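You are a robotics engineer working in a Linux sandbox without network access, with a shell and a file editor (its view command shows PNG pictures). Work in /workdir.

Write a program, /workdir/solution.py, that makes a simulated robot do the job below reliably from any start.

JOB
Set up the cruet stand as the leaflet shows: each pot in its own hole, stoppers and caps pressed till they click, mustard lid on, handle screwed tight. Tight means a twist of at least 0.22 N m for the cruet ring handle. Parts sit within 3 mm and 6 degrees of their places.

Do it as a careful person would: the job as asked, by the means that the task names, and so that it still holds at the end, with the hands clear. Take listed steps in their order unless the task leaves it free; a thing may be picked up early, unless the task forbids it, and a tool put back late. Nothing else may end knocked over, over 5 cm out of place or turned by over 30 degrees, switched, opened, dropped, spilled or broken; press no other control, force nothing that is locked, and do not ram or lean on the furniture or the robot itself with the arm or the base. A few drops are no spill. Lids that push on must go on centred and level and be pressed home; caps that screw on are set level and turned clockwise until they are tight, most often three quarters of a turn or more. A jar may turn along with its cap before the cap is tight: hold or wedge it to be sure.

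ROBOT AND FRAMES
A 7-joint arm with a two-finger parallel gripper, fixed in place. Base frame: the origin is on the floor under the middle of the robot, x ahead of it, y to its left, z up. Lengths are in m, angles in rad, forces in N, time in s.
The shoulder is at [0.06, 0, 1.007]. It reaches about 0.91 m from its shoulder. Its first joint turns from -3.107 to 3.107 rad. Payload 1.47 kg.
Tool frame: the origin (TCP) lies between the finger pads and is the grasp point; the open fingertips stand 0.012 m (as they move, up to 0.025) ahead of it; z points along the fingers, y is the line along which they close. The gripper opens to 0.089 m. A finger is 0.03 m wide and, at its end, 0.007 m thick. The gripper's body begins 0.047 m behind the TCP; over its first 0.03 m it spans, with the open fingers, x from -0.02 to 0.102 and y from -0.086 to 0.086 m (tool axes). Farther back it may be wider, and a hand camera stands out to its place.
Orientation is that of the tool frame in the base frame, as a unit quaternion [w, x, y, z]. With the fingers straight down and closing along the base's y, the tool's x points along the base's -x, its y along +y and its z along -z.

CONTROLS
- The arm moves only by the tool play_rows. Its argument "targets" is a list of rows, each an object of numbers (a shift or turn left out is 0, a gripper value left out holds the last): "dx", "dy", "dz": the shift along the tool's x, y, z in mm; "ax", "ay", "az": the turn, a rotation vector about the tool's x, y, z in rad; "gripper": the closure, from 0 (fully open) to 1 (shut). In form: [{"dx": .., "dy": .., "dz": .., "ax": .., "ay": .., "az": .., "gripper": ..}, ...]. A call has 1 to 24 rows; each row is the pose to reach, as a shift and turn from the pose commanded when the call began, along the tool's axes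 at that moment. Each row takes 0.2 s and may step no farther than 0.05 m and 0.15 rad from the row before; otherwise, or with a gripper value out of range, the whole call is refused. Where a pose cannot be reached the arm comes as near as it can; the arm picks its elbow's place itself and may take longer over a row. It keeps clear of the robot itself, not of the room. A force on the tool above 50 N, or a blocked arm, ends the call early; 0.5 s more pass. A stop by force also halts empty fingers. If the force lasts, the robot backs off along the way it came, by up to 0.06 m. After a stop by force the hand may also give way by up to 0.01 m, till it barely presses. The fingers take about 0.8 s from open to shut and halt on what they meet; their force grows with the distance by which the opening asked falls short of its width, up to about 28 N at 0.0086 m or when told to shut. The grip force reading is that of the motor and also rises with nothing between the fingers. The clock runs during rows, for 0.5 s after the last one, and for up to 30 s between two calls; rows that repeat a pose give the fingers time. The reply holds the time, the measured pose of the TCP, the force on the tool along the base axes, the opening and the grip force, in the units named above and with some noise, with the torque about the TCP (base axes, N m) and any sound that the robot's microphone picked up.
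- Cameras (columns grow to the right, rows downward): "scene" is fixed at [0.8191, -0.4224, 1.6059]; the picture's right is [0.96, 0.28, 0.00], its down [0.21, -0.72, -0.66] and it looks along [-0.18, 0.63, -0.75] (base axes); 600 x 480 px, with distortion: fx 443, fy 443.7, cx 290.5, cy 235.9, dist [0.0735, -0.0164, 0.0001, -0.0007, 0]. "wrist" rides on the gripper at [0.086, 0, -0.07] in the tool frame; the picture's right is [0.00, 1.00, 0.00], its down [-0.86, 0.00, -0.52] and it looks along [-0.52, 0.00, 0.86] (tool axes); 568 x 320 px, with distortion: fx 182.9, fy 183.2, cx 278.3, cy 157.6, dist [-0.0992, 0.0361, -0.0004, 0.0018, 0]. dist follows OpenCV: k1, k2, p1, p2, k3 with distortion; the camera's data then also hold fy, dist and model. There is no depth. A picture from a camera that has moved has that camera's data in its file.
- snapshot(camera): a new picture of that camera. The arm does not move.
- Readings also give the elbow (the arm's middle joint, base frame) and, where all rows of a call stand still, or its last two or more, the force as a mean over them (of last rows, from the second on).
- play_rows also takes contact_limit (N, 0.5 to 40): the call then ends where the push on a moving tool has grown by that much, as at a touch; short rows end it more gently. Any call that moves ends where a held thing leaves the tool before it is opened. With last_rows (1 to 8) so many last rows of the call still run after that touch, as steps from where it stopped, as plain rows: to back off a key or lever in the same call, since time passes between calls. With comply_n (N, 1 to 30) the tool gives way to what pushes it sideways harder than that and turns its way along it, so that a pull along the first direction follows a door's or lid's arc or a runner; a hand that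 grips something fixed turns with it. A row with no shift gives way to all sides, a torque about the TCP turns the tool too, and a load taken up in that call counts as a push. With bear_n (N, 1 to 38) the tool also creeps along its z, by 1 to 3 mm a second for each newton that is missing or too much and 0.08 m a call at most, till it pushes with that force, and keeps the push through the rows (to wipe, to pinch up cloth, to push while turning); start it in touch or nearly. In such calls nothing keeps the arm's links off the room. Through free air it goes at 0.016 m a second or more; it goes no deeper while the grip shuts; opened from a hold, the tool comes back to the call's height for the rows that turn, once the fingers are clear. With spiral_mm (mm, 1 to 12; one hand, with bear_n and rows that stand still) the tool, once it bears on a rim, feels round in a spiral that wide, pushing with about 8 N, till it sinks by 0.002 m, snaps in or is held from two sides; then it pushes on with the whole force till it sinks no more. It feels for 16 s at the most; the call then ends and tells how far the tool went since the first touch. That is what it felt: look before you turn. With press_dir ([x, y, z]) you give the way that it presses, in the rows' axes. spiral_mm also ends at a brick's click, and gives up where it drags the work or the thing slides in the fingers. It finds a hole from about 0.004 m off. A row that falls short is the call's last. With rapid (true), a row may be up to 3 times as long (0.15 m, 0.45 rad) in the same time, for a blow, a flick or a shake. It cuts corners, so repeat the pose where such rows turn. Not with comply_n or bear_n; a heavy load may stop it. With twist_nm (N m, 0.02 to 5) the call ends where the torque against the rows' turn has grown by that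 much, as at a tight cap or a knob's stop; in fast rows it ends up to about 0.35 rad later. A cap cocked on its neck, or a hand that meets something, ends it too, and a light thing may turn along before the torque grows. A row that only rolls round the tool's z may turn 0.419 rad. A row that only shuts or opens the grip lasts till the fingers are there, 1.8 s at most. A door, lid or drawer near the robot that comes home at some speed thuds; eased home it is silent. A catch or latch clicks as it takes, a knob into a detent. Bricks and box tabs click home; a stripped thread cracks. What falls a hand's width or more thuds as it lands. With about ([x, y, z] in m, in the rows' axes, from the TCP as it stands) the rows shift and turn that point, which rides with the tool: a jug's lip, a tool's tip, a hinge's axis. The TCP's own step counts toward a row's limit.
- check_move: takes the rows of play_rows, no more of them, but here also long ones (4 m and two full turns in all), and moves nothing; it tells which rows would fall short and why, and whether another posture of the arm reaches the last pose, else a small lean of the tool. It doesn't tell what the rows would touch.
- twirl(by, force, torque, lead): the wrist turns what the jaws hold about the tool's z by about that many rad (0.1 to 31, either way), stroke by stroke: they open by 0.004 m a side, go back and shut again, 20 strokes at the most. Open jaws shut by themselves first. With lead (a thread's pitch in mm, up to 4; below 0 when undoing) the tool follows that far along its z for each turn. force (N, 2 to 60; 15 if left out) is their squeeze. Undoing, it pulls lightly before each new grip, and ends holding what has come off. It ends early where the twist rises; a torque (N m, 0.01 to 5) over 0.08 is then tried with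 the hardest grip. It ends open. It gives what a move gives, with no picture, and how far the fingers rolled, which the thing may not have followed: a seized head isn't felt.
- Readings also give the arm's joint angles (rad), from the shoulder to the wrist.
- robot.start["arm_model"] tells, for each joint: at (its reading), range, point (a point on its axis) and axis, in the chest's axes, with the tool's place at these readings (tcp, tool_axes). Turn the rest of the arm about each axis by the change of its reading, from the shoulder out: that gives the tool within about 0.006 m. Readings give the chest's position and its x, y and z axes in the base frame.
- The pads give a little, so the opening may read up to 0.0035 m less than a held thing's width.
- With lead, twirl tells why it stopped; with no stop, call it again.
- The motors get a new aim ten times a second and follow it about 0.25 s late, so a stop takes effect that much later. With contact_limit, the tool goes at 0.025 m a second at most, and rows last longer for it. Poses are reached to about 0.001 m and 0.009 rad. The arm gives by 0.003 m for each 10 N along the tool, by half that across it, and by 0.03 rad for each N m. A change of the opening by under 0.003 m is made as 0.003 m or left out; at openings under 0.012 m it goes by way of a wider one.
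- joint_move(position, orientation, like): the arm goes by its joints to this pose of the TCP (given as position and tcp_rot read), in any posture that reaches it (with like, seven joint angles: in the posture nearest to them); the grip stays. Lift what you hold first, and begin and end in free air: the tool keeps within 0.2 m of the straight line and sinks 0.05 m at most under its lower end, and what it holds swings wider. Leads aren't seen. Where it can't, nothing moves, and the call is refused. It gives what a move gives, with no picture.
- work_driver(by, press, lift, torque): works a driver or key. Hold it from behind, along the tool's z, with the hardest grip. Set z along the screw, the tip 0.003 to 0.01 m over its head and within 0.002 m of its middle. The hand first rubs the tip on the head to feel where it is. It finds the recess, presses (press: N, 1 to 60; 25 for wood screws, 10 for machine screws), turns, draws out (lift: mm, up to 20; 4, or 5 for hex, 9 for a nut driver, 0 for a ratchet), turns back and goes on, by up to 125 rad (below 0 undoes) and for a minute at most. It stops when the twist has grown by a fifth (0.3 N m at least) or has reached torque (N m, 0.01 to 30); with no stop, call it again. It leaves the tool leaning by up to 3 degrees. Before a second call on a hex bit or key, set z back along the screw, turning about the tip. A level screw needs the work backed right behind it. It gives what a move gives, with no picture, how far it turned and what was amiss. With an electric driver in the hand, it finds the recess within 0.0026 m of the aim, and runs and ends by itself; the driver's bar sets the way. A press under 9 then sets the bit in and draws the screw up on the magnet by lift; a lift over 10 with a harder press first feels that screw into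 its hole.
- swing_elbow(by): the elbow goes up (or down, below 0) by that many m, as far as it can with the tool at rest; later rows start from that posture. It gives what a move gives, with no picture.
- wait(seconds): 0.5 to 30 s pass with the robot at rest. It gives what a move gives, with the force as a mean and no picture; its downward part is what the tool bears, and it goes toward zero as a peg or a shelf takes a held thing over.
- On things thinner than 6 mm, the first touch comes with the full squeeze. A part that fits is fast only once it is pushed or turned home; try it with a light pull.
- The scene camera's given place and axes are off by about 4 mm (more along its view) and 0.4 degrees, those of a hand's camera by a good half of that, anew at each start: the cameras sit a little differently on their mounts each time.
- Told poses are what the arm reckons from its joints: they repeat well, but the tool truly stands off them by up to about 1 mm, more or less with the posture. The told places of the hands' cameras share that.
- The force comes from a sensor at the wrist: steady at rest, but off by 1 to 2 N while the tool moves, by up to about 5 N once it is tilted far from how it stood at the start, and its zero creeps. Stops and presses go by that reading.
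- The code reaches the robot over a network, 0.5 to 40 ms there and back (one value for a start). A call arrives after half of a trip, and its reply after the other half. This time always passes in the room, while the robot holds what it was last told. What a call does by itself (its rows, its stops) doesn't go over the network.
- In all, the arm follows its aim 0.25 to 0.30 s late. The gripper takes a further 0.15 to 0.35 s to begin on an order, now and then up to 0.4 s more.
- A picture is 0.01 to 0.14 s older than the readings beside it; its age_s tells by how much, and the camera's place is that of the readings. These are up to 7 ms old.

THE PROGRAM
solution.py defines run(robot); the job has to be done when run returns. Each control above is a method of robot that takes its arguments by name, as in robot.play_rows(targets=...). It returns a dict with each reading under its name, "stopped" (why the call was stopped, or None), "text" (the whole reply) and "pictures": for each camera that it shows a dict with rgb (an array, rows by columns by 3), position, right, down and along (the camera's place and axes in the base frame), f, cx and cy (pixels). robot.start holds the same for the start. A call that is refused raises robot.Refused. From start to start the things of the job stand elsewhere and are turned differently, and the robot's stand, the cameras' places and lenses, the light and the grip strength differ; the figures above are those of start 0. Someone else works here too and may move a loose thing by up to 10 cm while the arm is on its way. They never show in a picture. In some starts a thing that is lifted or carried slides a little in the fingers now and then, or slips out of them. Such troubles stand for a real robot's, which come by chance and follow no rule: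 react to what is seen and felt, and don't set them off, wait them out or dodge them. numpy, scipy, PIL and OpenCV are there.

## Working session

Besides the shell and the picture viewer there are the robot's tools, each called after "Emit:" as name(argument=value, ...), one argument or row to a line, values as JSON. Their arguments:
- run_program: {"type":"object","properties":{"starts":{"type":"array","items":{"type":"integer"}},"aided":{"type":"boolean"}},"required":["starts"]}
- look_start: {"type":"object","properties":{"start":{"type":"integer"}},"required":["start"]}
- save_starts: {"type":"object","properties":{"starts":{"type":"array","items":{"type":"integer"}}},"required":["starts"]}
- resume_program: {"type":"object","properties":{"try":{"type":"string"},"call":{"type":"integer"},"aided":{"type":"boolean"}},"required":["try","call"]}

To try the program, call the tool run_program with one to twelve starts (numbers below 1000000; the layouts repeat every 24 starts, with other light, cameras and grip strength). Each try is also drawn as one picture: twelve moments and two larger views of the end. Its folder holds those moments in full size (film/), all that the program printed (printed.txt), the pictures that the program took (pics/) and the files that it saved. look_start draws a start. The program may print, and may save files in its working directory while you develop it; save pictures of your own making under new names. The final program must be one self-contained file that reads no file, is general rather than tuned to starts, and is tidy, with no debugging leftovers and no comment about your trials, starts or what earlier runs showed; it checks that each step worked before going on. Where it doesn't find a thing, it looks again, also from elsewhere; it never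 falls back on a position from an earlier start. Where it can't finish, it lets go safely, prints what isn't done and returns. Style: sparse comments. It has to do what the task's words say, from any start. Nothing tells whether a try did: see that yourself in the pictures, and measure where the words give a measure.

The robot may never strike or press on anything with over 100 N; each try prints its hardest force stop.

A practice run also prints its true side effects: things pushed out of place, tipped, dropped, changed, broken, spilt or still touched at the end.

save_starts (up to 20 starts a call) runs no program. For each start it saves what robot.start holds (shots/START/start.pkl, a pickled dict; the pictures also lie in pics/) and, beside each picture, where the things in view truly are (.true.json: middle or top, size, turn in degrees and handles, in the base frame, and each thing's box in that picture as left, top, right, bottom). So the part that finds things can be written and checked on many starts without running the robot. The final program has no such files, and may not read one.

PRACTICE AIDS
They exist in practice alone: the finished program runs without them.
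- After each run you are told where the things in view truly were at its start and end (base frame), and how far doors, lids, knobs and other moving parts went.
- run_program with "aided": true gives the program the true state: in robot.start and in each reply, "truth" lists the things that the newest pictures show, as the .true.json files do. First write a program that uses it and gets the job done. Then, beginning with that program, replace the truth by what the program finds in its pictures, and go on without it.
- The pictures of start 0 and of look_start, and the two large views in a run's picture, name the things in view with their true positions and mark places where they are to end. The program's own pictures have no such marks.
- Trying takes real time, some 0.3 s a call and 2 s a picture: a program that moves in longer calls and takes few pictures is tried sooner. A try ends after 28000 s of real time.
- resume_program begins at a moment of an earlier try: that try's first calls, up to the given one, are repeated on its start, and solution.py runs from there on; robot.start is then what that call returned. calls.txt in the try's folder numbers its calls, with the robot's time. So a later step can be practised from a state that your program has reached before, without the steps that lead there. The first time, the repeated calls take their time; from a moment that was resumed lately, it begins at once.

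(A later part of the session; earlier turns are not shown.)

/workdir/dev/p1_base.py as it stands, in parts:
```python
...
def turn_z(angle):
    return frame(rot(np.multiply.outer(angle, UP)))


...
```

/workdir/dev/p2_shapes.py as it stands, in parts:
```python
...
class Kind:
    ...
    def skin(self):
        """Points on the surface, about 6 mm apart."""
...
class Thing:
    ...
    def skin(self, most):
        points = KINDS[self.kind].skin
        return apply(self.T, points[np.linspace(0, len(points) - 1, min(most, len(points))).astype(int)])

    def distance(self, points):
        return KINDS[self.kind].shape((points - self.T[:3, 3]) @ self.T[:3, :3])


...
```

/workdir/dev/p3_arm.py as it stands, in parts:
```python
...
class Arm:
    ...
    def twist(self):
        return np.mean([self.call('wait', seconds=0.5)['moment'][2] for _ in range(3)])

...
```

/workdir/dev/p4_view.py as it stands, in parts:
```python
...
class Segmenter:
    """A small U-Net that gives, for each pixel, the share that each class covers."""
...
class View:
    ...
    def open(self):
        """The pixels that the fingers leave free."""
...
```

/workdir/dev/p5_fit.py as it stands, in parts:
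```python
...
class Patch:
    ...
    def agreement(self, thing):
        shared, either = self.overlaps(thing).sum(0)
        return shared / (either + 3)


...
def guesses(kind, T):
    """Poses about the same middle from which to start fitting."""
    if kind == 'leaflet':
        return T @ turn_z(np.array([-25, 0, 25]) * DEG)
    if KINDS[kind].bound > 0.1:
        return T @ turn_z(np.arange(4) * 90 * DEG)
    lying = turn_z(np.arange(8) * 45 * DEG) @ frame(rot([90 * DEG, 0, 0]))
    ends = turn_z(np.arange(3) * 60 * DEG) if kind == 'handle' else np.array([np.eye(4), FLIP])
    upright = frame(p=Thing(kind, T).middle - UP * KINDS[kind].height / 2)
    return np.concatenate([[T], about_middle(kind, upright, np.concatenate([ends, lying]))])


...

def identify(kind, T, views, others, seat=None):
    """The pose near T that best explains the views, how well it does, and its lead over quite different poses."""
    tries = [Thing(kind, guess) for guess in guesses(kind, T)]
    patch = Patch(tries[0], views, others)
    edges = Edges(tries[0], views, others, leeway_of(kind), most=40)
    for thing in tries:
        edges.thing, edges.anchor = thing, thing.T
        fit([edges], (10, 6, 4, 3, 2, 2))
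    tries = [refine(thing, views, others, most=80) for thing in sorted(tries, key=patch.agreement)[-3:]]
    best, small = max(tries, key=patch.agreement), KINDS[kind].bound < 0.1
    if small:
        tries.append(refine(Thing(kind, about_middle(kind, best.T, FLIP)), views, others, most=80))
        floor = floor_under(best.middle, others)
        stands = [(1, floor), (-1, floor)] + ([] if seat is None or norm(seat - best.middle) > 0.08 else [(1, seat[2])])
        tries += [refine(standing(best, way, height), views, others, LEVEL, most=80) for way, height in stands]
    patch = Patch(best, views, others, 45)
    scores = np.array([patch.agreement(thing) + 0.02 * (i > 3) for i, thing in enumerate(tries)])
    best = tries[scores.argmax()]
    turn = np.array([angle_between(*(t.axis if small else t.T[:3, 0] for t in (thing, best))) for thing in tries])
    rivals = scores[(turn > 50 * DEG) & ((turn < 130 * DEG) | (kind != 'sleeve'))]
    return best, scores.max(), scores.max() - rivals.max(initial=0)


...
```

```bash
cd /workdir/dev; cat p8_job.py; cat t4.py
```

```text
from p7_plan import *  # DEV


# ---------------------------------------------------------------- the job

@dataclass
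class Step:
    kind: str
    host: str
    seat: tuple  # in mm on the host
    entry: float  # how far above the seat the part may first touch
    press: float = 0.0  # how far above the seat it may stay till it is pressed or screwed down
    part: Thing = None
    tight: bool = False

    def __str__(self):
        return f'the {self.kind} on the {self.host}'


def leaflet_steps():
    def pots(*kinds):
        return [Step(kind, 'gallery', (*SEATS[kind][:2], -28), 0.034) for kind in kinds]

    return [Step('sleeve', 'foot', (0, 0, 22), 0.076), Step('gallery', 'foot', (0, 0, 50), 0.048),
            *pots('mustard', 'pepper', 'salt'), Step('lid', 'mustard', (0, 0, 48), 0.006, 0.002),
            *[Step('cap', host, (0, 0, 56), 0.008, 0.006) for host in ('pepper', 'salt')], *pots('vinegar', 'oil'),
            *[Step('stopper', host, (0, 0, 103), 0.011, 0.004) for host in ('vinegar', 'oil')],
            Step('handle', 'gallery', (0, 0, 30), 0.018, 0.006)]


TIGHT = 0.42  # N m, well above what is asked and well below what the thread bears
FARTHEST = 0.678  # from the shoulder, where the hand can still stand upright over the ring


def fingertip_grips(kind):
    """Poses with the shut fingertips just over the part's top."""
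    lean = np.arange(-30, 31, 10) * DEG
    R = rot(np.outer(np.pi - lean, [0, 1, 0]))
    touch = np.c_[-0.015 * np.sign(lean), 0 * lean, np.full(len(lean), tip_depth(0))]
    return Grips(frame(R, touch - R[:, :, 2] * (KINDS[kind].height + 0.006)), np.abs(lean), 0.0)


class Job:
    def __init__(self, robot):
        self.things, self.steps = [], leaflet_steps()
        self.arm = Arm(robot, self.things)
        self.eyes, self.planner = Eyes(self.arm), Planner(self.arm)

    def run(self):
        self.persist(self.eyes.survey, 3)
        for step in self.steps:
            log('=========', step)  # DEV
            self.persist(lambda: self.complete(step), 8)
        self.withdraw()

    def persist(self, action, attempts):
        for left in reversed(range(attempts)):
            try:
                return action()
            except Trouble as trouble:
                log('TROUBLE', trouble)  # DEV
                self.get_clear()
                if not left:
                    raise

    def get_clear(self):
        """Lets go of whatever is not being carried, and lifts the hand."""
        with contextlib.suppress(Trouble):
            if not self.arm.held and self.arm.squeezing:
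                self.arm.grip(self.arm.width + 0.012)
            self.arm.nudge(UP * 0.05, contact_limit=15)

    def withdraw(self):
        if self.arm.held:
            self.set_down()
        place = self.arm.chain.shoulder * [1, 1, 0] + 0.42 * level(20 * DEG) + UP * (TABLE + 0.36)
        self.arm.travel(frame(tool_rot(20 * DEG), place))

    def host(self, step):
        return self.eyes.named(step.host)[0]

    def seat(self, step):
        return self.host(step).T @ frame(p=np.multiply(step.seat, MM))

    def seats(self, step):
        return self.seat(step)[None] if step.kind == 'gallery' else self.seat(step) @ TURNS

    def choose(self, step):
        loose = [thing for thing in self.eyes.named(step.kind) if not thing.placed]
        if not loose:
            loose = [self.eyes.search(step.kind, self.eyes.stand.middle, self.things)]
            self.things += loose
        return loose[0]

    def complete(self, step):
        """Works on the step till a look shows that it is done."""
        part = step.part = step.part or self.choose(step)
        for _ in range(7):
            if self.arm.held:
                self.set_down()
            self.bring_in_reach()
            views = self.eyes.examine(part, seat=self.seat(step)[:3, 3])
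            if not self.eyes.notice(views, part):
                continue
            if norm(part.T[:3, 3] - self.seat(step)[:3, 3]) < 0.03 and not self.eyes.follow_stand(views):
                self.eyes.examine_stand()
                continue
            off, tilt = part.T[:3, 3] - self.seat(step)[:3, 3], angle_between(part.axis, UP)
            tilt = min(tilt, np.pi - tilt) if part.kind == 'sleeve' else tilt
            off += (part.middle - UP * KINDS[part.kind].height / 2 - part.T[:3, 3]) * (part.kind == 'sleeve')
            log('  off seat', off / MM, 'tilt %.0f' % (tilt / DEG))  # DEV
            home = norm(off) < 3 * MM and tilt < 6 * DEG
            if home and (step.tight or not step.press):
                part.T, part.placed = standing(part, 1, self.seat(step)[2, 3]).T, True
                log_things(self.eyes, 'done')  # DEV
                return
            if step.press and norm(off[:2]) < 4 * MM and off[2] < step.press + 3 * MM and tilt < 15 * DEG:
                step.tight = self.screw(part) if part.kind == 'handle' else self.press(step)
            elif self.in_the_way(step):
                self.move_aside(self.in_the_way(step)[0])
            else:
                self.move(step, views)
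        raise Trouble(f'{step} does not stay in place')

    def in_the_way(self, step):
        path = np.vstack([Thing(step.kind, shifted(self.seat(step), UP * height)).skin(600)
                          for height in np.linspace(0, step.entry + 0.02, 6)])
        return [thing for thing in self.things if thing.kind in PARTS and not thing.placed and thing is not step.part
                and thing.distance(path).min() < 3 * MM]

    def move_aside(self, thing):
        views = self.eyes.examine(thing)
        way, poses = self.planner.aside(thing)
        self.pick(thing, way, views)
        self.set_down(poses)

    def move(self, step, views):
        seats, step.tight = self.seats(step), False
        way, poses = self.planner.plan(step.part, seats, step.entry + 0.04, 2 if step.press else 1)
        self.pick(step.part, way, views)
        if poses is seats:
            self.insert(step)
        else:
            self.set_down(poses)

    def hover(self, way):
        arm = self.arm
        if way.opening < arm.width:
            arm.grip(way.opening)
        T = shifted(way.T, way.away * HOVER)
        arm.travel(T, arm.chain.inverse(T[None], way.q)[0][0])
        if way.opening > arm.width + 2 * MM:
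            arm.grip(way.opening)

    def grasp(self, part, way, views):
        arm, before = self.arm, part.T
        log_way('grasp', way)  # DEV
        self.hover(way)
        self.eyes.confirm(part, views)
        part.T = part.T @ inv(before) @ way.pose
        T = part.T @ inv(way.hold)
        try:
            arm.line(shifted(T, way.away * 0.6 * HOVER))
            arm.line(shifted(T, way.away * 2 * MM), 0.005, contact_limit=5)
            if norm((arm.T - T)[:3, 3]) > 5 * MM:
                raise Trouble(f'the hand met something at the {part.kind}')
            arm.reach(T, contact_limit=5)
            arm.grip(0)
            if abs(arm.width + MM - way.width) > 3.5 * MM:
                raise Trouble(f'the fingers missed the {part.kind}')
        except Trouble:
            arm.grip(way.opening)
            arm.line(shifted(T, way.away * HOVER))
            raise

    def pick(self, part, way, views):
        arm = self.arm
        self.grasp(part, way, views)
        hold = inv(arm.T) @ part.T
        hold[:3, :3] = swing(hold[:3, 2], hold[:3, 2] * [1, 0, 1]) @ hold[:3, :3]
        hold[1, 3] = 0
        if part.kind == 'gallery':
            hold[:3, :3] = swing(way.hold[:3, 2], hold[:3, 2]) @ way.hold[:3, :3]
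        arm.held, arm.hold = part, hold
        log_held(self.eyes)  # DEV
        arm.nudge(UP * 0.05, step=0.012)
        self.eyes.look()

    def carry(self, way, rise):
        T = shifted(way.T, UP * rise)
        self.arm.travel(T, self.arm.chain.inverse(T[None], way.q)[0][0])

    def release(self, way):
        arm = self.arm
        arm.held = None
        arm.grip(way.opening)
        arm.nudge(way.away * HOVER, step=0.012)

    def set_down(self, poses=None):
        """Puts the held part on the table, in one of the poses if it can be."""
        arm, part = self.arm, self.arm.held
        options = itertools.chain([] if poses is None else [[poses]], self.planner.rests(part),
                                  self.planner.rests(part, (180,)))
        options = [poses for group in options for poses in group]
        for drop, poses in itertools.product((0, 0.003, 0.007, 0.015), options):
            way = self.planner.placing(shifted(poses, UP * drop))
            if way:
                break
        else:
            raise Trouble(f'there is no place to put the {part.kind} down')
        log_way('set down', way)  # DEV
        self.carry(way, 0.05)
        arm.reach(shifted(way.T, UP * 0.012), 2 * MM)
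        arm.line(shifted(way.T, -UP * MM), 0.002, contact_limit=3)
        self.release(way)

    def aim(self, step, way, views):
        """The tool's pose with the part in its seat, by a new look at both; none if they are not as planned."""
        views.append(self.eyes.look())
        host = self.host(step)
        if not self.eyes.follow_stand(views):
            self.arm.nudge(UP * 0.04)
            self.eyes.examine_stand()
            return None
        if host.kind in TURNED:
            before = host.T  # DEV
            refine(host, views, self.eyes.others(host), LEVEL * [0.03, 0.03, 1, 1, 1, 0.01])
            log('  host moved', (host.T - before)[:3, 3] / MM, log_error(host))  # DEV
        seat = self.seat(step)
        T = (seat if step.kind == 'gallery' else frame(way.pose[:3, :3], seat[:3, 3])) @ inv(self.arm.hold)
        change = inv(way.T) @ T
        return T if norm(change[:3, 3]) + 0.05 * norm(rotvec(change[:3, :3])) < 5 * MM else None

    def insert(self, step):
        arm = self.arm
        for _ in range(4):
            way = self.planner.placing(self.seats(step), step.entry + 0.04, 2 if step.press else 1)
            if not way:
                break
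            log_way('insert', way)  # DEV
            self.carry(way, step.entry + 0.04)
            views = []
            for above in (0.008, 0.003):
                T = self.aim(step, way, views)
                if T is None:
                    break
                arm.reach(shifted(T, UP * (step.entry + above)), 0.5 * MM)
            else:
                if self.lower(step, T):
                    return self.release(way)
                arm.line(shifted(T, UP * (step.entry + 0.04)), 0.01)
        raise Trouble(f'{step} does not go in')

    def lower(self, step, T):
        """Lowers the held part into its seat, feeling for the way if it stops short."""
        arm = self.arm
        log_held(self.eyes)  # DEV
        zero = arm.force
        for tries in range(3):
            arm.nudge(UP * (T[2, 3] - arm.T[2, 3] - 2 * MM), step=0.003, contact_limit=5, comply_n=3)
            left = arm.T[2, 3] - T[2, 3]
            log('  lowered, left', (arm.T - T)[:3, 3] / MM, arm.force - zero)  # DEV
            if left < (step.press + 1.5 * MM if step.press else 6 * MM):
                break
            if tries == 2:
                return False
            arm.call('play_rows', targets=[{}] * 3, bear_n=8, spiral_mm=4, press_dir=(-UP @ arm.T[:3, :3]).tolist())
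            arm.ease(zero)
        if step.press and step.kind != 'handle':
            step.tight = arm.push(30, zero, max(left, 0) + 3 * MM)
        arm.ease(zero)
        return True

    def press(self, step):
        """Presses the part home with the shut fingertips."""
        arm, part = self.arm, step.part
        top = standing(part, 1, part.middle[2] - KINDS[part.kind].height / 2)
        ways = cheapest(Stance(arm, part, fingertip_grips(part.kind), top.T @ TURNS, 0.02))[1]
        if not ways:
            raise Trouble(f'{step} cannot be reached to press it')
        log_way('press', ways[0])  # DEV
        arm.grip(0)
        self.carry(ways[0], 0.03)
        self.eyes.confirm(part, [])
        arm.reach(ways[0].T)
        zero = arm.force
        arm.nudge(-UP * 0.012, step=0.002, contact_limit=4)
        arm.push(45, zero, step.press + 3 * MM)
        arm.ease(zero)
        arm.nudge(UP * 0.04)
        return True

    def screw(self, handle):
        """Turns the ring, half a turn at a time, till it is tight."""
        arm = self.arm
        T = frame(tool_rot(heading(handle.T[:3, 0])), handle.at(0.11))
        (q,), _ = arm.chain.postures(T[None])
        windows = np.array([0, -0.6, 0.6, -1.2, 1.2])[:, None] + np.linspace(-np.pi / 2, np.pi / 2, 13)
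        postures = np.c_[np.tile(q[:6], (windows.size, 1)), windows.ravel()]
        links, tools = arm.chain.balls(postures)
        gaps = clearance(np.concatenate([moved(tools, hand_balls(0.075)), links], 1), self.eyes.others(handle), 0.015)
        first, *_, last = windows[gaps.reshape(windows.shape).min(1).argmax()]
        q[6] = first + (q[6] - first) % np.pi
        T = arm.chain.forward(q[None])[0][0]
        self.grasp(handle, Way(T, inv(T) @ handle.T, 2 * RING_WIRE, 0.04, UP, q), [])
        zero, turned, gently, firm = arm.twist(), 0.0, 0, 0
        while firm < 2 and turned < 14 * np.pi:
            if arm.q[6] > last + (0.4 if gently else -0.1):
                arm.grip(0.075)
                arm.roll(-np.pi, 0.39)
                arm.grip(0)
            before = arm.q[6]
            if gently:
                arm.roll(0.04, 0.02)
                twist = zero - arm.twist()
                firm, gently = firm + (twist > TIGHT), gently - (twist < 0.12)
                log('  twist %.2f' % twist)  # DEV
            elif arm.roll(last - before, 0.2, twist_nm=0.15)['stopped']:
                gently = 8
            turned += arm.q[6] - before
        log('  turned %.2f' % (turned / 2 / np.pi))  # DEV
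        arm.grip(0.04)
        arm.nudge(UP * 0.05)
        return firm >= 2

    def bring_in_reach(self):
        """Slides the stand nearer if the ring could not be turned where it stands."""
        arm, stand = self.arm, self.eyes.stand
        if norm((stand.middle - arm.chain.shoulder)[:2]) < FARTHEST:
            return
        views = self.eyes.examine_stand()
        foot, loose = self.eyes.named('foot')[0], [thing for thing in self.things if not thing.placed]
        length, way = grid(np.arange(0.005, 0.13, 0.005), np.arange(-60, 61, 15) * DEG)
        shifts = length[:, None] * level(heading(arm.chain.shoulder - stand.middle) + way)
        shifts = shifts[norm((stand.middle + shifts - arm.chain.shoulder)[:, :2]) < FARTHEST - 0.008][:40]
        path = foot.skin(1500) + shifts[:, None, None] * np.array([0.4, 0.7, 1])[:, None, None]
        gaps = clearance(as_balls(path), loose, 0.006, 0).min(1)
        ways = cheapest(self.planner.stances(stand, stand.T[None], 0.01)[0])[1]
        if not len(shifts) or gaps.max() < MM or not ways:
            return
        self.grasp(stand, ways[0], views)
        before = arm.T
        arm.nudge(shifts[gaps.argmax()], step=0.005, contact_limit=25)
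        self.eyes.move_stand(shifted(stand.T, (arm.T - before)[:3, 3] * [1, 1, 0]))
        self.release(ways[0])
        self.eyes.examine_stand()


def run(robot):
    job = Job(robot)
    dev_start(job)  # DEV
    try:
        job.run()
        print('The cruet stand is set up.')
    except Trouble as trouble:
        with contextlib.suppress(Trouble):
            job.withdraw()
        left = [str(step) for step in job.steps if not (step.part and step.part.placed)]
        print(f'Stopped because {trouble}. Not done: {", ".join(left)}.')
    finally:  # DEV
        dev_end(job)  # DEV
from label import *
from p6_eyes import *
import p6_eyes
import glob,sys,time
p6_eyes.log=lambda *a:0
net=Segmenter(pickle.load(open(sys.argv[1],'rb')))
class O: pass
for r in sorted(glob.glob('../runs/011_start[371]*')+glob.glob('../runs/012_start*'))[int(sys.argv[2])::int(sys.argv[3])]:
    S=pickle.load(open(r+'/shots.pkl','rb')); F=pickle.load(open(r+'/fitted.pkl','rb')); t0=time.time(); mount=np.eye(4)
    V=[View(s,net(s['rgb'][:ROWS]),s['T'],s['width'],mount) for s in S if s['tag'] in('survey','leaflet')]
    I=[Thing(e['k'],e['T']) for e in F['I'] if 2 in e['idx']]
    E=Eyes.__new__(Eyes); E.arm=O(); E.arm.chain=O(); E.arm.chain.shoulder=np.array([.06,0,1.007]); found=E.take_stock(V); msg=[]
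    for o in I:
        c=[t for t in found if t.kind==o.kind]
        if not c: msg.append(f'{o.kind} MISSING'); continue
        t=min(c,key=lambda t:norm(o.middle-t.middle)); ang=angle_between(o.axis,t.axis) if KINDS[t.kind].bound<.1 else norm(rotvec((inv(o.T)@t.T)[:3,:3]))
        if t.kind=='sleeve': ang=min(ang,np.pi-ang)
        d=norm(o.middle-t.middle)*1e3
        if d>4.5 or ang>8*DEG or t.kind=='leaflet': msg.append('%s %.0fmm %.0fd'%(t.kind,d,ang/DEG))
    print(r[8:],len(V),len(I),'%.0fs'%(time.time()-t0),' | '.join(msg),flush=True)
```

```bash
cd /workdir/dev; cat truth.py | head -40; python3 - <<'E'
import json,glob,numpy as np
for n in range(24):
    for f in sorted(glob.glob(f'/workdir/shots/{n}/pics/*scene*.true.json')):
        t=json.load(open(f))
        t=t if isinstance(t,list) else t.get('things',t)
        for x in t:
            if 'leaflet' in x['name']:
                c=x.get('centre') or x.get('middle'); print(n,c,x.get('yaw'), 'bearing %.0f'%np.degrees(np.arctan2(c[1],c[0]-.06)))
E
```

```text
from p3_arm import *
import pickle
NAMES={'cruet stand foot':'foot','cruet spacer sleeve':'sleeve','cruet gallery plate':'gallery','stoneware oil cruet':'oil','stoneware vinegar cruet':'vinegar','china salt pot':'salt','china pepper pot':'pepper','stoneware mustard pot':'mustard','mustard pot lid':'lid','cruet stopper':'stopper','shaker cap':'cap','cruet ring handle':'handle','cruet gallery board':'rails','cruet pot board':'rack','cruet stand leaflet':'leaflet'}
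def quat_pose(r):
    w,x,y,z=r['tcp_rot']; return frame(Rotation.from_quat([x,y,z,w]).as_matrix(),r['position'])
3 [0.743, 0.291, 0.873] -46.0 bearing 23
21 [0.74, 0.321, 0.873] -43.0 bearing 25
```

```bash
cd /workdir/dev; export OPENBLAS_NUM_THREADS=1; python3 - <<'E'
s=open('p5_fit.py').read()
s=s.replace("""    if kind == 'leaflet':
        return T @ turn_z(np.array([-25, 0, 25]) * DEG)
    if KINDS[kind].bound > 0.1:
        return T @ turn_z(np.arange(4) * 90 * DEG)
""","""    if KINDS[kind].bound > 0.1:
        return T @ turn_z(np.arange(0, 360, 30 if kind == 'leaflet' else 90) * DEG)
""")
open('p5_fit.py','w').write(s)
E
python3 t4.py ../nets/n4.pkl 0 2 > /tmp/a.txt 2>&1 & python3 t4.py ../nets/n4.pkl 1 2 > /tmp/b.txt 2>&1; wait; cut -c1-330 /tmp/a.txt /tmp/b.txt
```

```text
011_start15 7 17 14s sleeve 6mm 12d | pepper 8mm 175d | mustard 5mm 0d | stopper 5mm 95d | leaflet 31mm 9d
011_start7 7 17 14s lid 11mm 179d | handle 8mm 5d | leaflet 15mm 5d
012_start242 7 17 14s gallery 8mm 1d | oil 9mm 8d | pepper 6mm 2d | mustard 8mm 0d | lid 19mm 174d | leaflet 17mm 2d
012_start249 7 17 13s vinegar 9mm 4d | salt 3mm 180d | mustard 5mm 3d | lid 14mm 174d | stopper 2mm 180d | stopper 1mm 180d | leaflet 18mm 4d
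012_start254 9 17 19s sleeve 7mm 0d | gallery 5mm 0d | lid 17mm 179d | handle 5mm 2d | leaflet 19mm 3d
012_start257 9 17 19s gallery 7mm 0d | vinegar 6mm 0d | salt 10mm 1d | pepper 5mm 0d | mustard 5mm 0d | lid 18mm 175d | stopper 10mm 9d | stopper 10mm 9d | cap 8mm 5d | cap 9mm 6d | handle 7mm 1d | rack 7mm 0d | leaflet 15mm 3d
012_start259 9 17 20s salt 7mm 31d | lid 12mm 177d | stopper 3mm 10d | leaflet 26mm 6d
012_start262 7 17 13s mustard 12mm 90d | stopper 2mm 19d | cap 1mm 18d | leaflet 12mm 2d
011_start3 7 17 13s foot 6mm 0d | sleeve 12mm 13d | gallery 8mm 5d | oil 6mm 0d | vinegar 12mm 1d | salt 5mm 0d | pepper 10mm 0d | mustard 11mm 4d | lid 10mm 0d | stopper 7mm 180d | stopper 8mm 153d | cap 6mm 0d | cap 13mm 23d | handle 5mm 8d | rails 6mm 1d | leaflet 19mm 2d | rack 7mm 1d
012_start240 9 17 19s lid 13mm 174d | cap 2mm 14d | leaflet 18mm 3d
012_start248 7 17 12s vinegar 6mm 4d | salt 5mm 4d | pepper 22mm 90d | lid 5mm 180d | stopper 3mm 180d | cap 3mm 14d | leaflet 10mm 3d
012_start252 9 17 19s sleeve 3mm 8d | gallery 5mm 0d | lid 11mm 177d | cap 2mm 18d | leaflet 17mm 4d
012_start256 7 17 14s sleeve 8mm 8d | gallery 6mm 1d | pepper 6mm 167d | mustard 5mm 0d | lid 18mm 164d | stopper 11mm 6d | cap 9mm 17d | cap 6mm 9d | handle 6mm 3d | leaflet 10mm 1d
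012_start258 7 17 14s oil 5mm 1d | pepper 4mm 180d | cap 8mm 65d | leaflet 17mm 5d
012_start261 7 17 14s sleeve 5mm 40d | vinegar 8mm 2d | stopper 6mm 0d | cap 5mm 13d | leaflet 18mm 10d
```

```bash
cd /workdir/dev; export OPENBLAS_NUM_THREADS=1; python3 - <<'E'
s=open('p5_fit.py').read()
s=s.replace("""def identify(kind, T, views, others, seat=None):""","""def sunk(thing, others):
    \"\"\"A penalty for reaching into the table or a board.\"\"\"
    points = thing.skin(120)
    ground = np.c_[points[:, :2], np.full(len(points), TABLE + 0.004)]
    for board in others:
        if board.kind in BOARDS:
            ground[board.distance(ground) < -0.0035, 2] = TABLE + 0.012
    return np.clip(((ground - points)[:, 2].max() - 0.008) / 0.06, 0, 0.2)


def identify(kind, T, views, others, seat=None):""")
s=s.replace("""scores = np.array([patch.agreement(thing) + 0.02 * (i > 3) for i, thing in enumerate(tries)])""","""scores = np.array([patch.agreement(thing) - sunk(thing, others) + 0.02 * (i > 3) for i, thing in enumerate(tries)])""")
open('p5_fit.py','w').write(s)
s=open('p8_job.py').read()
s=s.replace("twist = zero - arm.twist()","twist = arm.twist() - zero")
open('p8_job.py','w').write(s)
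E
cat > t8.py <<'E'
# close-view identify and mount calibration, offline
from label import *
from p6_eyes import *
import p6_eyes
import glob,sys,time
p6_eyes.log=lambda *a:0
net=Segmenter(pickle.load(open(sys.argv[1],'rb')))
for r in sorted(glob.glob('../runs/011_start[371]*')+glob.glob('../runs/012_start*'))[int(sys.argv[2])::int(sys.argv[3])]:
    S=pickle.load(open(r+'/shots.pkl','rb')); F=pickle.load(open(r+'/fitted.pkl','rb'))
    print(r,F.keys(),[(s['tag']) for s in S]); print(F['I'][0].keys()); break
E
python3 t8.py ../nets/n4.pkl 0 2
```

```text
../runs/011_start15 dict_keys(['mount', 'own', 'I']) ['survey', 'survey', 'survey', 'survey', 'survey', 'survey', 'leaflet', '~stopper', '~stopper', '~stopper', '~stopper', 'cap', 'cap', 'cap', 'cap', 'salt', 'salt', 'salt', 'salt', 'oil', 'oil', 'oil', 'oil', 'pepper', 'pepper', 'pepper', 'pepper', 'stopper', 'stopper', 'stopper', 'stopper', 'cap', 'cap', 'cap', 'cap', 'vinegar', 'vinegar', 'vinegar', 'vinegar', 'foot', 'foot', 'foot', 'foot', 'foot', 'foot', 'foot', 'foot', 'lid', 'lid', 'lid', 'lid', 'gallery', 'gallery', 'gallery', 'gallery', '~handle', '~handle', '~handle', '~handle', 'mustard', 'mustard', 'mustard', 'mustard', '~sleeve', '~sleeve', '~sleeve', '~sleeve']
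dict_keys(['k', 'T', 'T0', 't', 'idx'])
```

Emit:
run_program(
  starts=[1,2,4,5],
  aided=true,
)

```text
start 1: the program ran to its end; ended at 1913 s after 1244 calls; force stops 0; side effects: none; picture: runs/020_start1/film.png
truly, at the start (base frame, m): cruet stand foot middle [0.472, 0.249, 0.789], turned -43.0 degrees; cruet spacer sleeve middle [0.745, -0.052, 0.762], turned -159.0 degrees; cruet gallery plate middle [0.681, 0.066, 0.771], turned -45.0 degrees; stoneware oil cruet middle [0.291, 0.448, 0.805], turned -33.0 degrees; stoneware vinegar cruet middle [0.445, 0.486, 0.797], turned 142.0 degrees; china salt pot middle [0.298, 0.351, 0.78], turned 80.0 degrees; china pepper pot middle [0.111, 0.352, 0.78], turned -178.0 degrees; stoneware mustard pot middle [0.591, -0.089, 0.775], turned -161.0 degrees; mustard pot lid middle [0.509, -0.054, 0.759], turned 133.0 degrees; cruet stopper middle [0.187, 0.407, 0.762], turned 153.0 degrees; cruet stopper middle [0.223, 0.299, 0.762], turned -176.0 degrees; shaker cap middle [0.396, 0.406, 0.757], turned -166.0 degrees; shaker cap middle [0.142, 0.473, 0.757], turned 174.0 degrees; cruet ring handle middle [0.355, 0.133, 0.749], turned 153.0 degrees; cruet pot board middle [0.223, 0.43, 0.751], turned -52.0 degrees
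truly, at the end (base frame, m): cruet stand foot middle [0.472, 0.248, 0.789], turned -43.0 degrees; cruet spacer sleeve middle [0.472, 0.249, 0.776], turned 171.0 degrees; cruet gallery plate middle [0.681, 0.066, 0.771], turned -45.0 degrees; stoneware oil cruet middle [0.291, 0.448, 0.805], turned -33.0 degrees; stoneware vinegar cruet middle [0.445, 0.486, 0.797], turned 142.0 degrees; china salt pot middle [0.298, 0.351, 0.78], turned 80.0 degrees; china pepper pot middle [0.111, 0.352, 0.78], turned -178.0 degrees; stoneware mustard pot middle [0.591, -0.089, 0.775], turned -161.0 degrees; mustard pot lid middle [0.509, -0.054, 0.759], turned 133.0 degrees; cruet stopper middle [0.187, 0.407, 0.762], turned 153.0 degrees; cruet stopper middle [0.223, 0.299, 0.762], turned -176.0 degrees; shaker cap middle [0.396, 0.406, 0.757], turned -166.0 degrees; shaker cap middle [0.142, 0.473, 0.757], turned 174.0 degrees; cruet ring handle middle [0.355, 0.133, 0.749], turned 153.0 degrees; cruet pot board middle [0.223, 0.43, 0.751], turned -52.0 degrees
Stopped because the hand did not get there (out of reach). Not done: the sleeve on the foot, the gallery on the foot, the mustard on the gallery, the pepper on the gallery, the salt on the gallery, the lid on the mustard, the cap on the pepper, the cap on the salt, the vinegar on the gallery, the oil on the gallery, the stopper on the vinegar, the stopper on the oil, the handle on the gallery.

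start 2: the program ran to its end; ended at 315 s after 196 calls; force stops 0; side effects: none; picture: runs/020_start2/film.png
truly, at the start (base frame, m): cruet stand foot middle [0.476, 0.311, 0.789], turned 67.0 degrees; cruet spacer sleeve middle [0.633, -0.088, 0.762], turned -179.0 degrees; cruet gallery plate middle [0.683, 0.131, 0.771], turned -46.0 degrees; stoneware oil cruet middle [0.167, 0.732, 0.763], turned -139.0 degrees; stoneware vinegar cruet middle [0.354, 0.472, 0.805], turned 124.0 degrees; china salt pot middle [0.181, 0.491, 0.78], turned 57.0 degrees; china pepper pot middle [0.461, 0.537, 0.756], turned -44.0 degrees; stoneware mustard pot middle [0.736, 0.002, 0.775], turned -35.0 degrees; mustard pot lid middle [0.381, 0.167, 0.754], turned -81.0 degrees; cruet stopper middle [0.096, 0.507, 0.762], turned -121.0 degrees; cruet stopper middle [0.121, 0.583, 0.754], turned 33.0 degrees; shaker cap middle [0.208, 0.426, 0.757], turned 48.0 degrees; shaker cap middle [0.249, 0.355, 0.757], turned 15.0 degrees; cruet ring handle middle [0.467, 0.057, 0.754], turned 118.0 degrees; cruet pot board middle [0.237, 0.498, 0.751], turned -45.0 degrees
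truly, at the end (base frame, m): cruet stand foot middle [0.476, 0.311, 0.789], turned 67.0 degrees; cruet spacer sleeve middle [0.476, 0.31, 0.776], turned -46.0 degrees; cruet gallery plate middle [0.683, 0.131, 0.771], turned -46.0 degrees; stoneware oil cruet middle [0.167, 0.732, 0.763], turned -139.0 degrees; stoneware vinegar cruet middle [0.354, 0.472, 0.805], turned 124.0 degrees; china salt pot middle [0.181, 0.491, 0.78], turned 57.0 degrees; china pepper pot middle [0.461, 0.537, 0.756], turned -44.0 degrees; stoneware mustard pot middle [0.736, 0.002, 0.775], turned -35.0 degrees; mustard pot lid middle [0.381, 0.167, 0.754], turned -81.0 degrees; cruet stopper middle [0.096, 0.507, 0.762], turned -121.0 degrees; cruet stopper middle [0.121, 0.583, 0.754], turned 33.0 degrees; shaker cap middle [0.208, 0.426, 0.757], turned 48.0 degrees; shaker cap middle [0.249, 0.355, 0.757], turned 15.0 degrees; cruet ring handle middle [0.467, 0.057, 0.754], turned 118.0 degrees
/workdir/dev/devlog.py:53: RuntimeWarning: invalid value encountered in arccos
  def log_way(tag,w): log('  %s lean %.0f tilt %.0f hold %s opening %.0f away %s j7 %.1f'%(tag,_lean(w.hold),np.degrees(np.arccos(-w.T[2,2]*.999999)),w.hold[:3,3]*1e3,w.opening*1e3,w.away.round(1),w.q[6]))
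Stopped because there is no place to look from. Not done: the sleeve on the foot, the gallery on the foot, the mustard on the gallery, the pepper on the gallery, the salt on the gallery, the lid on the mustard, the cap on the pepper, the cap on the salt, the vinegar on the gallery, the oil on the gallery, the stopper on the vinegar, the stopper on the oil, the handle on the gallery.

start 4: the program ran to its end; ended at 149 s after 94 calls; force stops 0; side effects: none; picture: runs/020_start4/film.png
truly, at the start (base frame, m): cruet stand foot middle [0.483, 0.331, 0.789], turned -49.0 degrees; cruet spacer sleeve middle [0.628, -0.073, 0.762], turned -153.0 degrees; cruet gallery plate middle [0.73, 0.084, 0.768], turned -46.0 degrees; stoneware oil cruet middle [0.24, 0.65, 0.805], turned 95.0 degrees; stoneware vinegar cruet middle [0.421, 0.591, 0.797], turned -147.0 degrees; china salt pot middle [0.204, 0.391, 0.78], turned -43.0 degrees; china pepper pot middle [0.24, 0.449, 0.78], turned -176.0 degrees; stoneware mustard pot middle [0.597, 0.042, 0.775], turned -51.0 degrees; mustard pot lid middle [0.655, 0.208, 0.762], turned -151.0 degrees; cruet stopper middle [0.063, 0.496, 0.762], turned 69.0 degrees; cruet stopper middle [0.183, 0.515, 0.762], turned 131.0 degrees; shaker cap middle [0.337, 0.423, 0.757], turned 42.0 degrees; shaker cap middle [0.307, 0.366, 0.755], turned -103.0 degrees; cruet ring handle middle [0.427, 0.162, 0.752], turned 69.0 degrees; cruet pot board middle [0.237, 0.498, 0.751], turned -45.0 degrees
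truly, at the end (base frame, m): cruet stand foot middle [0.483, 0.331, 0.789], turned -49.0 degrees; cruet spacer sleeve middle [0.483, 0.331, 0.776], turned 154.0 degrees; cruet gallery plate middle [0.73, 0.084, 0.768], turned -46.0 degrees; stoneware oil cruet middle [0.24, 0.65, 0.805], turned 95.0 degrees; stoneware vinegar cruet middle [0.421, 0.591, 0.797], turned -147.0 degrees; china salt pot middle [0.204, 0.391, 0.78], turned -43.0 degrees; china pepper pot middle [0.24, 0.449, 0.78], turned -176.0 degrees; stoneware mustard pot middle [0.597, 0.042, 0.775], turned -51.0 degrees; mustard pot lid middle [0.655, 0.208, 0.762], turned -151.0 degrees; cruet stopper middle [0.063, 0.496, 0.762], turned 69.0 degrees; cruet stopper middle [0.183, 0.515, 0.762], turned 131.0 degrees; shaker cap middle [0.337, 0.423, 0.757], turned 42.0 degrees; shaker cap middle [0.307, 0.366, 0.755], turned -103.0 degrees; cruet ring handle middle [0.427, 0.162, 0.752], turned 69.0 degrees
Stopped because there is no place to look from. Not done: the sleeve on the foot, the gallery on the foot, the mustard on the gallery, the pepper on the gallery, the salt on the gallery, the lid on the mustard, the cap on the pepper, the cap on the salt, the vinegar on the gallery, the oil on the gallery, the stopper on the vinegar, the stopper on the oil, the handle on the gallery.

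start 5: the program ran to its end; ended at 2538 s after 1507 calls; force stops 0; side effects: none; picture: runs/020_start5/film.png
truly, at the start (base frame, m): cruet stand foot middle [0.505, 0.337, 0.789], turned -45.0 degrees; cruet spacer sleeve middle [0.661, -0.086, 0.762], turned -83.0 degrees; cruet gallery plate middle [0.7, 0.107, 0.771], turned -38.0 degrees; stoneware oil cruet middle [0.28, 0.586, 0.805], turned 141.0 degrees; stoneware vinegar cruet middle [0.387, 0.546, 0.805], turned -134.0 degrees; china salt pot middle [0.145, 0.664, 0.757], turned -141.0 degrees; china pepper pot middle [0.316, 0.461, 0.78], turned 66.0 degrees; stoneware mustard pot middle [0.615, -0.054, 0.775], turned -127.0 degrees; mustard pot lid middle [0.49, 0.051, 0.762], turned -150.0 degrees; cruet stopper middle [0.237, 0.355, 0.762], turned 180.0 degrees; cruet stopper middle [0.24, 0.44, 0.762], turned -63.0 degrees; shaker cap middle [0.122, 0.413, 0.754], turned -134.0 degrees; shaker cap middle [0.047, 0.518, 0.754], turned -32.0 degrees; cruet ring handle middle [0.384, 0.217, 0.749], turned 139.0 degrees; cruet pot board middle [0.24, 0.51, 0.751], turned -49.0 degrees
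truly, at the end (base frame, m): cruet stand foot middle [0.505, 0.337, 0.789], turned -45.0 degrees; cruet spacer sleeve middle [0.504, 0.337, 0.776], turned 126.0 degrees; cruet gallery plate middle [0.7, 0.107, 0.771], turned -38.0 degrees; stoneware oil cruet middle [0.28, 0.586, 0.805], turned 141.0 degrees; stoneware vinegar cruet middle [0.387, 0.546, 0.805], turned -134.0 degrees; china salt pot middle [0.145, 0.664, 0.757], turned -141.0 degrees; stoneware mustard pot middle [0.615, -0.054, 0.775], turned -127.0 degrees; mustard pot lid middle [0.49, 0.051, 0.762], turned -150.0 degrees; cruet ring handle middle [0.384, 0.217, 0.749], turned 139.0 degrees
Stopped because the sleeve is nowhere to be seen. Not done: the sleeve on the foot, the gallery on the foot, the mustard on the gallery, the pepper on the gallery, the salt on the gallery, the lid on the mustard, the cap on the pepper, the cap on the salt, the vinegar on the gallery, the oil on the gallery, the stopper on the vinegar, the stopper on the oil, the handle on the gallery.
```

```bash
cd /workdir/runs; grep -v '^    \.' 020_start1/log.txt | cut -c1-170 | head -100; echo; grep -v '^    \.' 020_start4/log.txt | cut -c1-170 | tail -42
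```

```text
  find foot [(array([0.471, 0.247, 0.789]), np.float64(0.9)), (array([0.383, 0.299, 0.789]), np.float64(0.4))]
  find leaflet [(array([0.802, 0.227, 0.873]), np.float64(0.85)), (array([0.991, 0.212, 0.872]), np.float64(0.39))]
  find gallery [(array([0.683, 0.064, 0.768]), np.float64(0.87)), (array([0.664, 0.167, 0.787]), np.float64(0.19))]
  find sleeve [(array([ 0.745, -0.057,  0.76 ]), np.float64(0.53)), (array([0.109, 0.353, 0.795]), np.float64(0.46)), (array([0.098, 0.369, 0.784]), np.float64(0.33)), (a
  find mustard [(array([ 0.591, -0.093,  0.772]), np.float64(0.87)), (array([ 0.59 , -0.093,  0.772]), np.float64(0.89)), (array([ 0.591, -0.096,  0.772]), np.float64(0.8
  find pepper [(array([0.109, 0.352, 0.778]), np.float64(0.31)), (array([0.109, 0.352, 0.778]), np.float64(0.31))]
  find salt [(array([0.296, 0.353, 0.779]), np.float64(0.75)), (array([0.299, 0.352, 0.78 ]), np.float64(0.73)), (array([0.296, 0.353, 0.779]), np.float64(0.75)), (array(
  find lid [(array([ 0.509, -0.058,  0.755]), np.float64(0.55))]
  find cap [(array([0.14 , 0.475, 0.756]), np.float64(0.73)), (array([0.396, 0.407, 0.755]), np.float64(0.72)), (array([0.404, 0.363, 0.797]), np.float64(0.25)), (array([
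  find cap [(array([0.14 , 0.474, 0.759]), np.float64(0.76)), (array([0.396, 0.407, 0.755]), np.float64(0.72)), (array([0.404, 0.363, 0.797]), np.float64(0.25)), (array([
  find vinegar [(array([0.446, 0.486, 0.794]), np.float64(0.85)), (array([0.446, 0.486, 0.794]), np.float64(0.85)), (array([0.446, 0.486, 0.794]), np.float64(0.85)), (arr
  find oil [(array([0.293, 0.449, 0.803]), np.float64(0.78)), (array([0.293, 0.449, 0.803]), np.float64(0.78)), (array([0.296, 0.446, 0.805]), np.float64(0.75)), (array([
  find stopper [(array([0.22 , 0.3  , 0.761]), np.float64(0.6)), (array([0.184, 0.407, 0.761]), np.float64(0.61)), (array([0.262, 0.298, 0.822]), np.float64(0.43)), (arra
  find stopper [(array([0.22 , 0.301, 0.764]), np.float64(0.67)), (array([0.184, 0.407, 0.761]), np.float64(0.61)), (array([0.262, 0.298, 0.822]), np.float64(0.43)), (arr
  find handle [(array([0.352, 0.131, 0.744]), np.float64(0.53)), (array([0.347, 0.12 , 0.747]), np.float64(0.4)), (array([0.376, 0.155, 0.802]), np.float64(0.22)), (array
   survey foot [0.471 0.247 0.789] ERR [-1.1 -2.1 -0. ] tilt 0/0 yaw 0.7
   survey leaflet [0.802 0.227 0.873] ERR [-12.5 -12.4  -0.5] tilt 0/0 yaw -0.5
   survey gallery [0.683 0.064 0.768] ERR [ 1.  -2.5 -3.3] tilt 0/0 yaw 0.1
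   survey rack [0.221 0.43  0.751] ERR [-1.8  0.2 -0. ] tilt 0/0 yaw 0.1
   survey rails [0.638 0.021 0.75 ] ERR [-1.7 -3.8 -0. ] tilt 0/0 yaw -0.2
   survey sleeve [ 0.745 -0.057  0.76 ] ERR [ 0.3 -5.1 -1.8] tilt 180/0
   survey mustard [ 0.59  -0.093  0.772] ERR [-0.9 -3.6 -3.1] tilt 0/0
   survey pepper [0.109 0.352 0.778] ERR [-2.3 -0.3 -1.6] tilt 0/0
   survey salt [0.296 0.353 0.779] ERR [-1.6  1.8 -1. ] tilt 0/0
   survey lid [ 0.509 -0.058  0.755] ERR [-0.5 -4.1 -3.9] tilt 25/31
   survey cap [0.14  0.475 0.756] ERR [-1.5  2.1 -0.5] tilt 0/0
   survey cap [0.396 0.407 0.755] ERR [-0.5  1.5 -2.2] tilt 0/0
   survey vinegar [0.446 0.486 0.794] ERR [ 1.1 -0.3 -3. ] tilt 0/0
   survey oil [0.293 0.449 0.803] ERR [ 1.8  1.3 -1.8] tilt 0/0
   survey stopper [0.22  0.3   0.761] ERR [-3.4  1.2 -0.8] tilt 0/0
   survey stopper [0.184 0.407 0.761] ERR [-2.8 -0.4 -1.2] tilt 0/0
   survey handle [0.352 0.131 0.744] ERR [-2.9 -1.9 -4.8] tilt 95/95
  examine foot 0.90 lead 0.15 [0.89 0.9 ] ERR [ 0.7 -0.3 -0. ] tilt 0/0 yaw 1.0
  examine foot 0.92 lead 0.15 [0.89 0.9  0.94] ERR [-0.7  0.4 -0. ] tilt 0/0 yaw 0.5
  examine foot 0.91 lead 0.14 [0.9 0.9 0.9 0.9] ERR [ 1.  -0.4 -0. ] tilt 0/0 yaw 0.8
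mount [0.202 0.449 1.71 ] [-6.058  6.375 -5.622]
   calibrated foot [0.472 0.248 0.789] ERR [ 0.4 -0.6 -0. ] tilt 0/0 yaw 0.4
   calibrated leaflet [0.8   0.227 0.873] ERR [-14.9 -11.8  -0.5] tilt 0/0 yaw -1.0
   calibrated gallery [0.683 0.067 0.771] ERR [ 1.2  0.5 -0. ] tilt 0/0 yaw -0.1
   calibrated rack [0.224 0.429 0.751] ERR [ 0.6 -0.6 -0. ] tilt 0/0 yaw 0.2
   calibrated rails [0.64  0.026 0.75 ] ERR [ 0.2  0.6 -0. ] tilt 0/0 yaw 0.1
   calibrated sleeve [ 0.747 -0.054  0.761] ERR [ 2.3 -2.  -0.7] tilt 178/0
   calibrated mustard [ 0.592 -0.09   0.775] ERR [ 1.4 -0.7 -0.3] tilt 2/0
   calibrated pepper [0.111 0.353 0.78 ] ERR [-0.4  0.7  0.2] tilt 3/0
   calibrated salt [0.298 0.351 0.779] ERR [ 0.3 -0.3 -0.9] tilt 1/0
   calibrated lid [ 0.51  -0.055  0.759] ERR [ 0.7 -0.6  0.1] tilt 23/31
   calibrated cap [0.142 0.473 0.757] ERR [ 0.5 -0.  -0. ] tilt 9/0
   calibrated cap [0.397 0.407 0.756] ERR [ 0.9  0.6 -1.1] tilt 2/0
   calibrated vinegar [0.445 0.487 0.796] ERR [ 0.2  1.1 -0.8] tilt 0/0
   calibrated oil [0.291 0.448 0.805] ERR [ 0.1 -0.  -0. ] tilt 0/0
   calibrated stopper [0.223 0.299 0.762] ERR [ 0.1 -0.1 -0.5] tilt 6/0
   calibrated stopper [0.187 0.406 0.761] ERR [-0.1 -0.6 -1. ] tilt 10/0
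   calibrated handle [0.355 0.132 0.75 ] ERR [ 0.4 -0.7  1. ] tilt 95/95
========= the sleeve on the foot
  examine sleeve 0.75 lead 0.75 [0.65 0.79] ERR [ 1.  -1.4 -2.3] tilt 180/0
  off seat [ 273.554 -301.85   -16.289] tilt 0
  plan sleeve direct 1.2 best 1.2 
  grasp lean 10 tilt 10 hold [-9.473 -0.    32.568] opening 48 away [ 0. -0.  1.] j7 -0.1
  confirm 0.74 shift 0.8
  confirmed ERR [ 1.  -1.2 -2.4] tilt 180/0
  hold [-10.047   0.     32.169] lean 10.2
  in hand firm 0.58 [-0.5  0.  -0.5] -0.2 slid 0.60 [-20.2   0.   12.8] 4.4 prior ERR [ 0.9  0.1 -2.3] tilt 1/1
  insert lean 10 tilt 10 hold [-10.476  -0.     31.641] opening 48 away [0. 0. 1.] j7 1.3
  in hand firm 0.00 [ 0. -0.  0.] 0.0 slid 0.00 [34.8 -0.  -3.4] 22.6 prior ERR [ 1.  -0.8 -1.3] tilt 1/0
  stand foot 0.96 shift 1.0
  in hand firm 0.00 [0. 0. 0.] 0.0 slid 0.00 [30.6  0.  -2.8] 20.0 prior ERR [ 0.6 -0.4 -1.5] tilt 1/0
  stand foot 0.96 shift 0.2
  hold [-10.476  -0.     31.641] lean 10.1
  lowered, left [-0.206 -0.066 51.98 ] [-0.6 -0.3  0.7]
  lowered, left [-0.806  1.034 -2.42 ] [-0.2 -0.3  0.8]
SEEK sleeve
  find sleeve []
  find sleeve [(array([0.11 , 0.351, 0.801]), np.float64(0.67)), (array([0.107, 0.349, 0.797]), np.float64(0.68)), (array([0.077, 0.362, 0.774]), np.float64(0.27)), (arra
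SEEK sleeve
  find sleeve [(array([0.11 , 0.356, 0.774]), np.float64(0.56))]
SEEK sleeve
  find sleeve []
  find sleeve [(array([0.106, 0.35 , 0.797]), np.float64(0.63)), (array([0.109, 0.348, 0.781]), np.float64(0.61)), (array([0.078, 0.364, 0.771]), np.float64(0.29)), (arra
SEEK sleeve
  find sleeve [(array([0.106, 0.35 , 0.769]), np.float64(0.61))]
SEEK sleeve
  find sleeve []
  find sleeve [(array([0.109, 0.35 , 0.8  ]), np.float64(0.65)), (array([0.109, 0.345, 0.783]), np.float64(0.62)), (array([0.079, 0.362, 0.781]), np.float64(0.32)), (arra
SEEK sleeve
  find sleeve [(array([0.115, 0.358, 0.794]), np.float64(0.52)), (array([0.124, 0.426, 0.9  ]), np.float64(0.04)), (array([0.11 , 0.345, 0.781]), np.float64(0.6))]
SEEK sleeve
  find sleeve []
  find sleeve [(array([0.102, 0.352, 0.795]), np.float64(0.66)), (array([0.109, 0.351, 0.801]), np.float64(0.66)), (array([0.075, 0.363, 0.77 ]), np.float64(0.28)), (arra
SEEK sleeve
  find sleeve [(array([0.109, 0.351, 0.779]), np.float64(0.63))]
SEEK sleeve
  find sleeve []
  find sleeve [(array([0.109, 0.35 , 0.801]), np.float64(0.62)), (array([0.113, 0.349, 0.768]), np.float64(0.63)), (array([0.081, 0.357, 0.765]), np.float64(0.29)), (arra
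TROUBLE the sleeve cannot be made out
SEEK sleeve
  find sleeve []
  find sleeve [(array([0.105, 0.349, 0.798]), np.float64(0.63)), (array([0.106, 0.347, 0.772]), np.float64(0.6)), (array([0.08 , 0.366, 0.778]), np.float64(0.31)), (array
SEEK sleeve
  find sleeve []
  find sleeve [(array([0.109, 0.35 , 0.799]), np.float64(0.66)), (array([0.117, 0.347, 0.771]), np.float64(0.59)), (array([0.076, 0.362, 0.773]), np.float64(0.27)), (arra

   calibrated rack [0.236 0.497 0.751] ERR [-1.5 -0.7  0. ] tilt 0/0 yaw 0.1
   calibrated rails [0.626 0.092 0.75 ] ERR [-1.7  0.1  0. ] tilt 0/0 yaw -0.2
   calibrated sleeve [ 0.628 -0.074  0.762] ERR [-0.1 -1.2 -0.5] tilt 7/0
   calibrated mustard [0.597 0.041 0.774] ERR [-0.4 -0.5 -1.2] tilt 1/0
   calibrated pepper [0.239 0.448 0.78 ] ERR [-0.8 -0.9  0.1] tilt 2/0
   calibrated salt [0.203 0.39  0.781] ERR [-0.8 -1.   0.7] tilt 2/0
   calibrated lid [0.654 0.208 0.762] ERR [-1.4  0.3 -0.4] tilt 0/0
   calibrated cap [0.307 0.365 0.753] ERR [-0.2 -1.5 -1.6] tilt 26/21
   calibrated cap [0.336 0.423 0.756] ERR [-0.8 -0.  -0.6] tilt 2/0
   calibrated vinegar [0.419 0.592 0.796] ERR [-1.5  0.8 -1.3] tilt 1/0
   calibrated oil [0.238 0.65  0.804] ERR [-2.4 -0.1 -1. ] tilt 1/0
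   calibrated stopper [0.18  0.514 0.761] ERR [-3.1 -1.2 -0.8] tilt 7/0
   calibrated stopper [0.061 0.494 0.764] ERR [-2.  -1.6  2.2] tilt 171/0
   calibrated handle [0.427 0.161 0.752] ERR [-0.5 -0.5  0.5] tilt 92/90
========= the sleeve on the foot
  examine sleeve 0.91 lead 0.91 [0.93 0.86] ERR [-0.9 -0.8  1.1] tilt 180/0
  off seat [ 145.495 -404.904  -12.876] tilt 0
  plan sleeve direct 0.9 best 0.9 
  grasp lean 0 tilt 0 hold [-0.     0.    32.872] opening 48 away [-0.  0.  1.] j7 -0.5
  confirm 0.88 shift 0.9
  confirmed ERR [-0.8 -0.8  1.1] tilt 180/0
  hold [-0.254  0.    32.736] lean 0.6
  in hand firm 0.05 [ 0.9 -0.   1.5] -0.0 slid 0.05 [-3.   0.1  4.6] 2.0 prior ERR [-1.8 -1.   1.6] tilt 1/0
  insert lean 1 tilt 1 hold [-0.254  0.    32.736] opening 49 away [-0. -0.  1.] j7 1.0
  in hand firm 0.00 [ 0.8 -0.   1.1] 0.5 slid 0.00 [-4.6  0.1  5.4] 4.4 prior ERR [-2.1 -0.4  2.1] tilt 0/0
  stand foot 0.96 shift 0.6
  in hand firm 0.01 [ 0.8 -0.   0.9] 0.5 slid 0.01 [-3.6  0.   5.4] 1.8 prior ERR [-2.1 -0.1  1.2] tilt 0/1
  stand foot 0.95 shift 0.1
  hold [-0.254  0.    32.736] lean 0.6
  lowered, left [ 0.547 -0.199  1.66 ] [-0.1  0.7  0.4]
SEEK sleeve
  find sleeve []
  find sleeve [(array([0.636, 0.781, 0.913]), np.float64(0.32))]
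TROUBLE there is no place to look from
TROUBLE there is no place to look from
TROUBLE there is no place to look from
TROUBLE there is no place to look from
TROUBLE there is no place to look from
TROUBLE there is no place to look from
TROUBLE there is no place to look from
TROUBLE there is no place to look from
END, cpu 24
```

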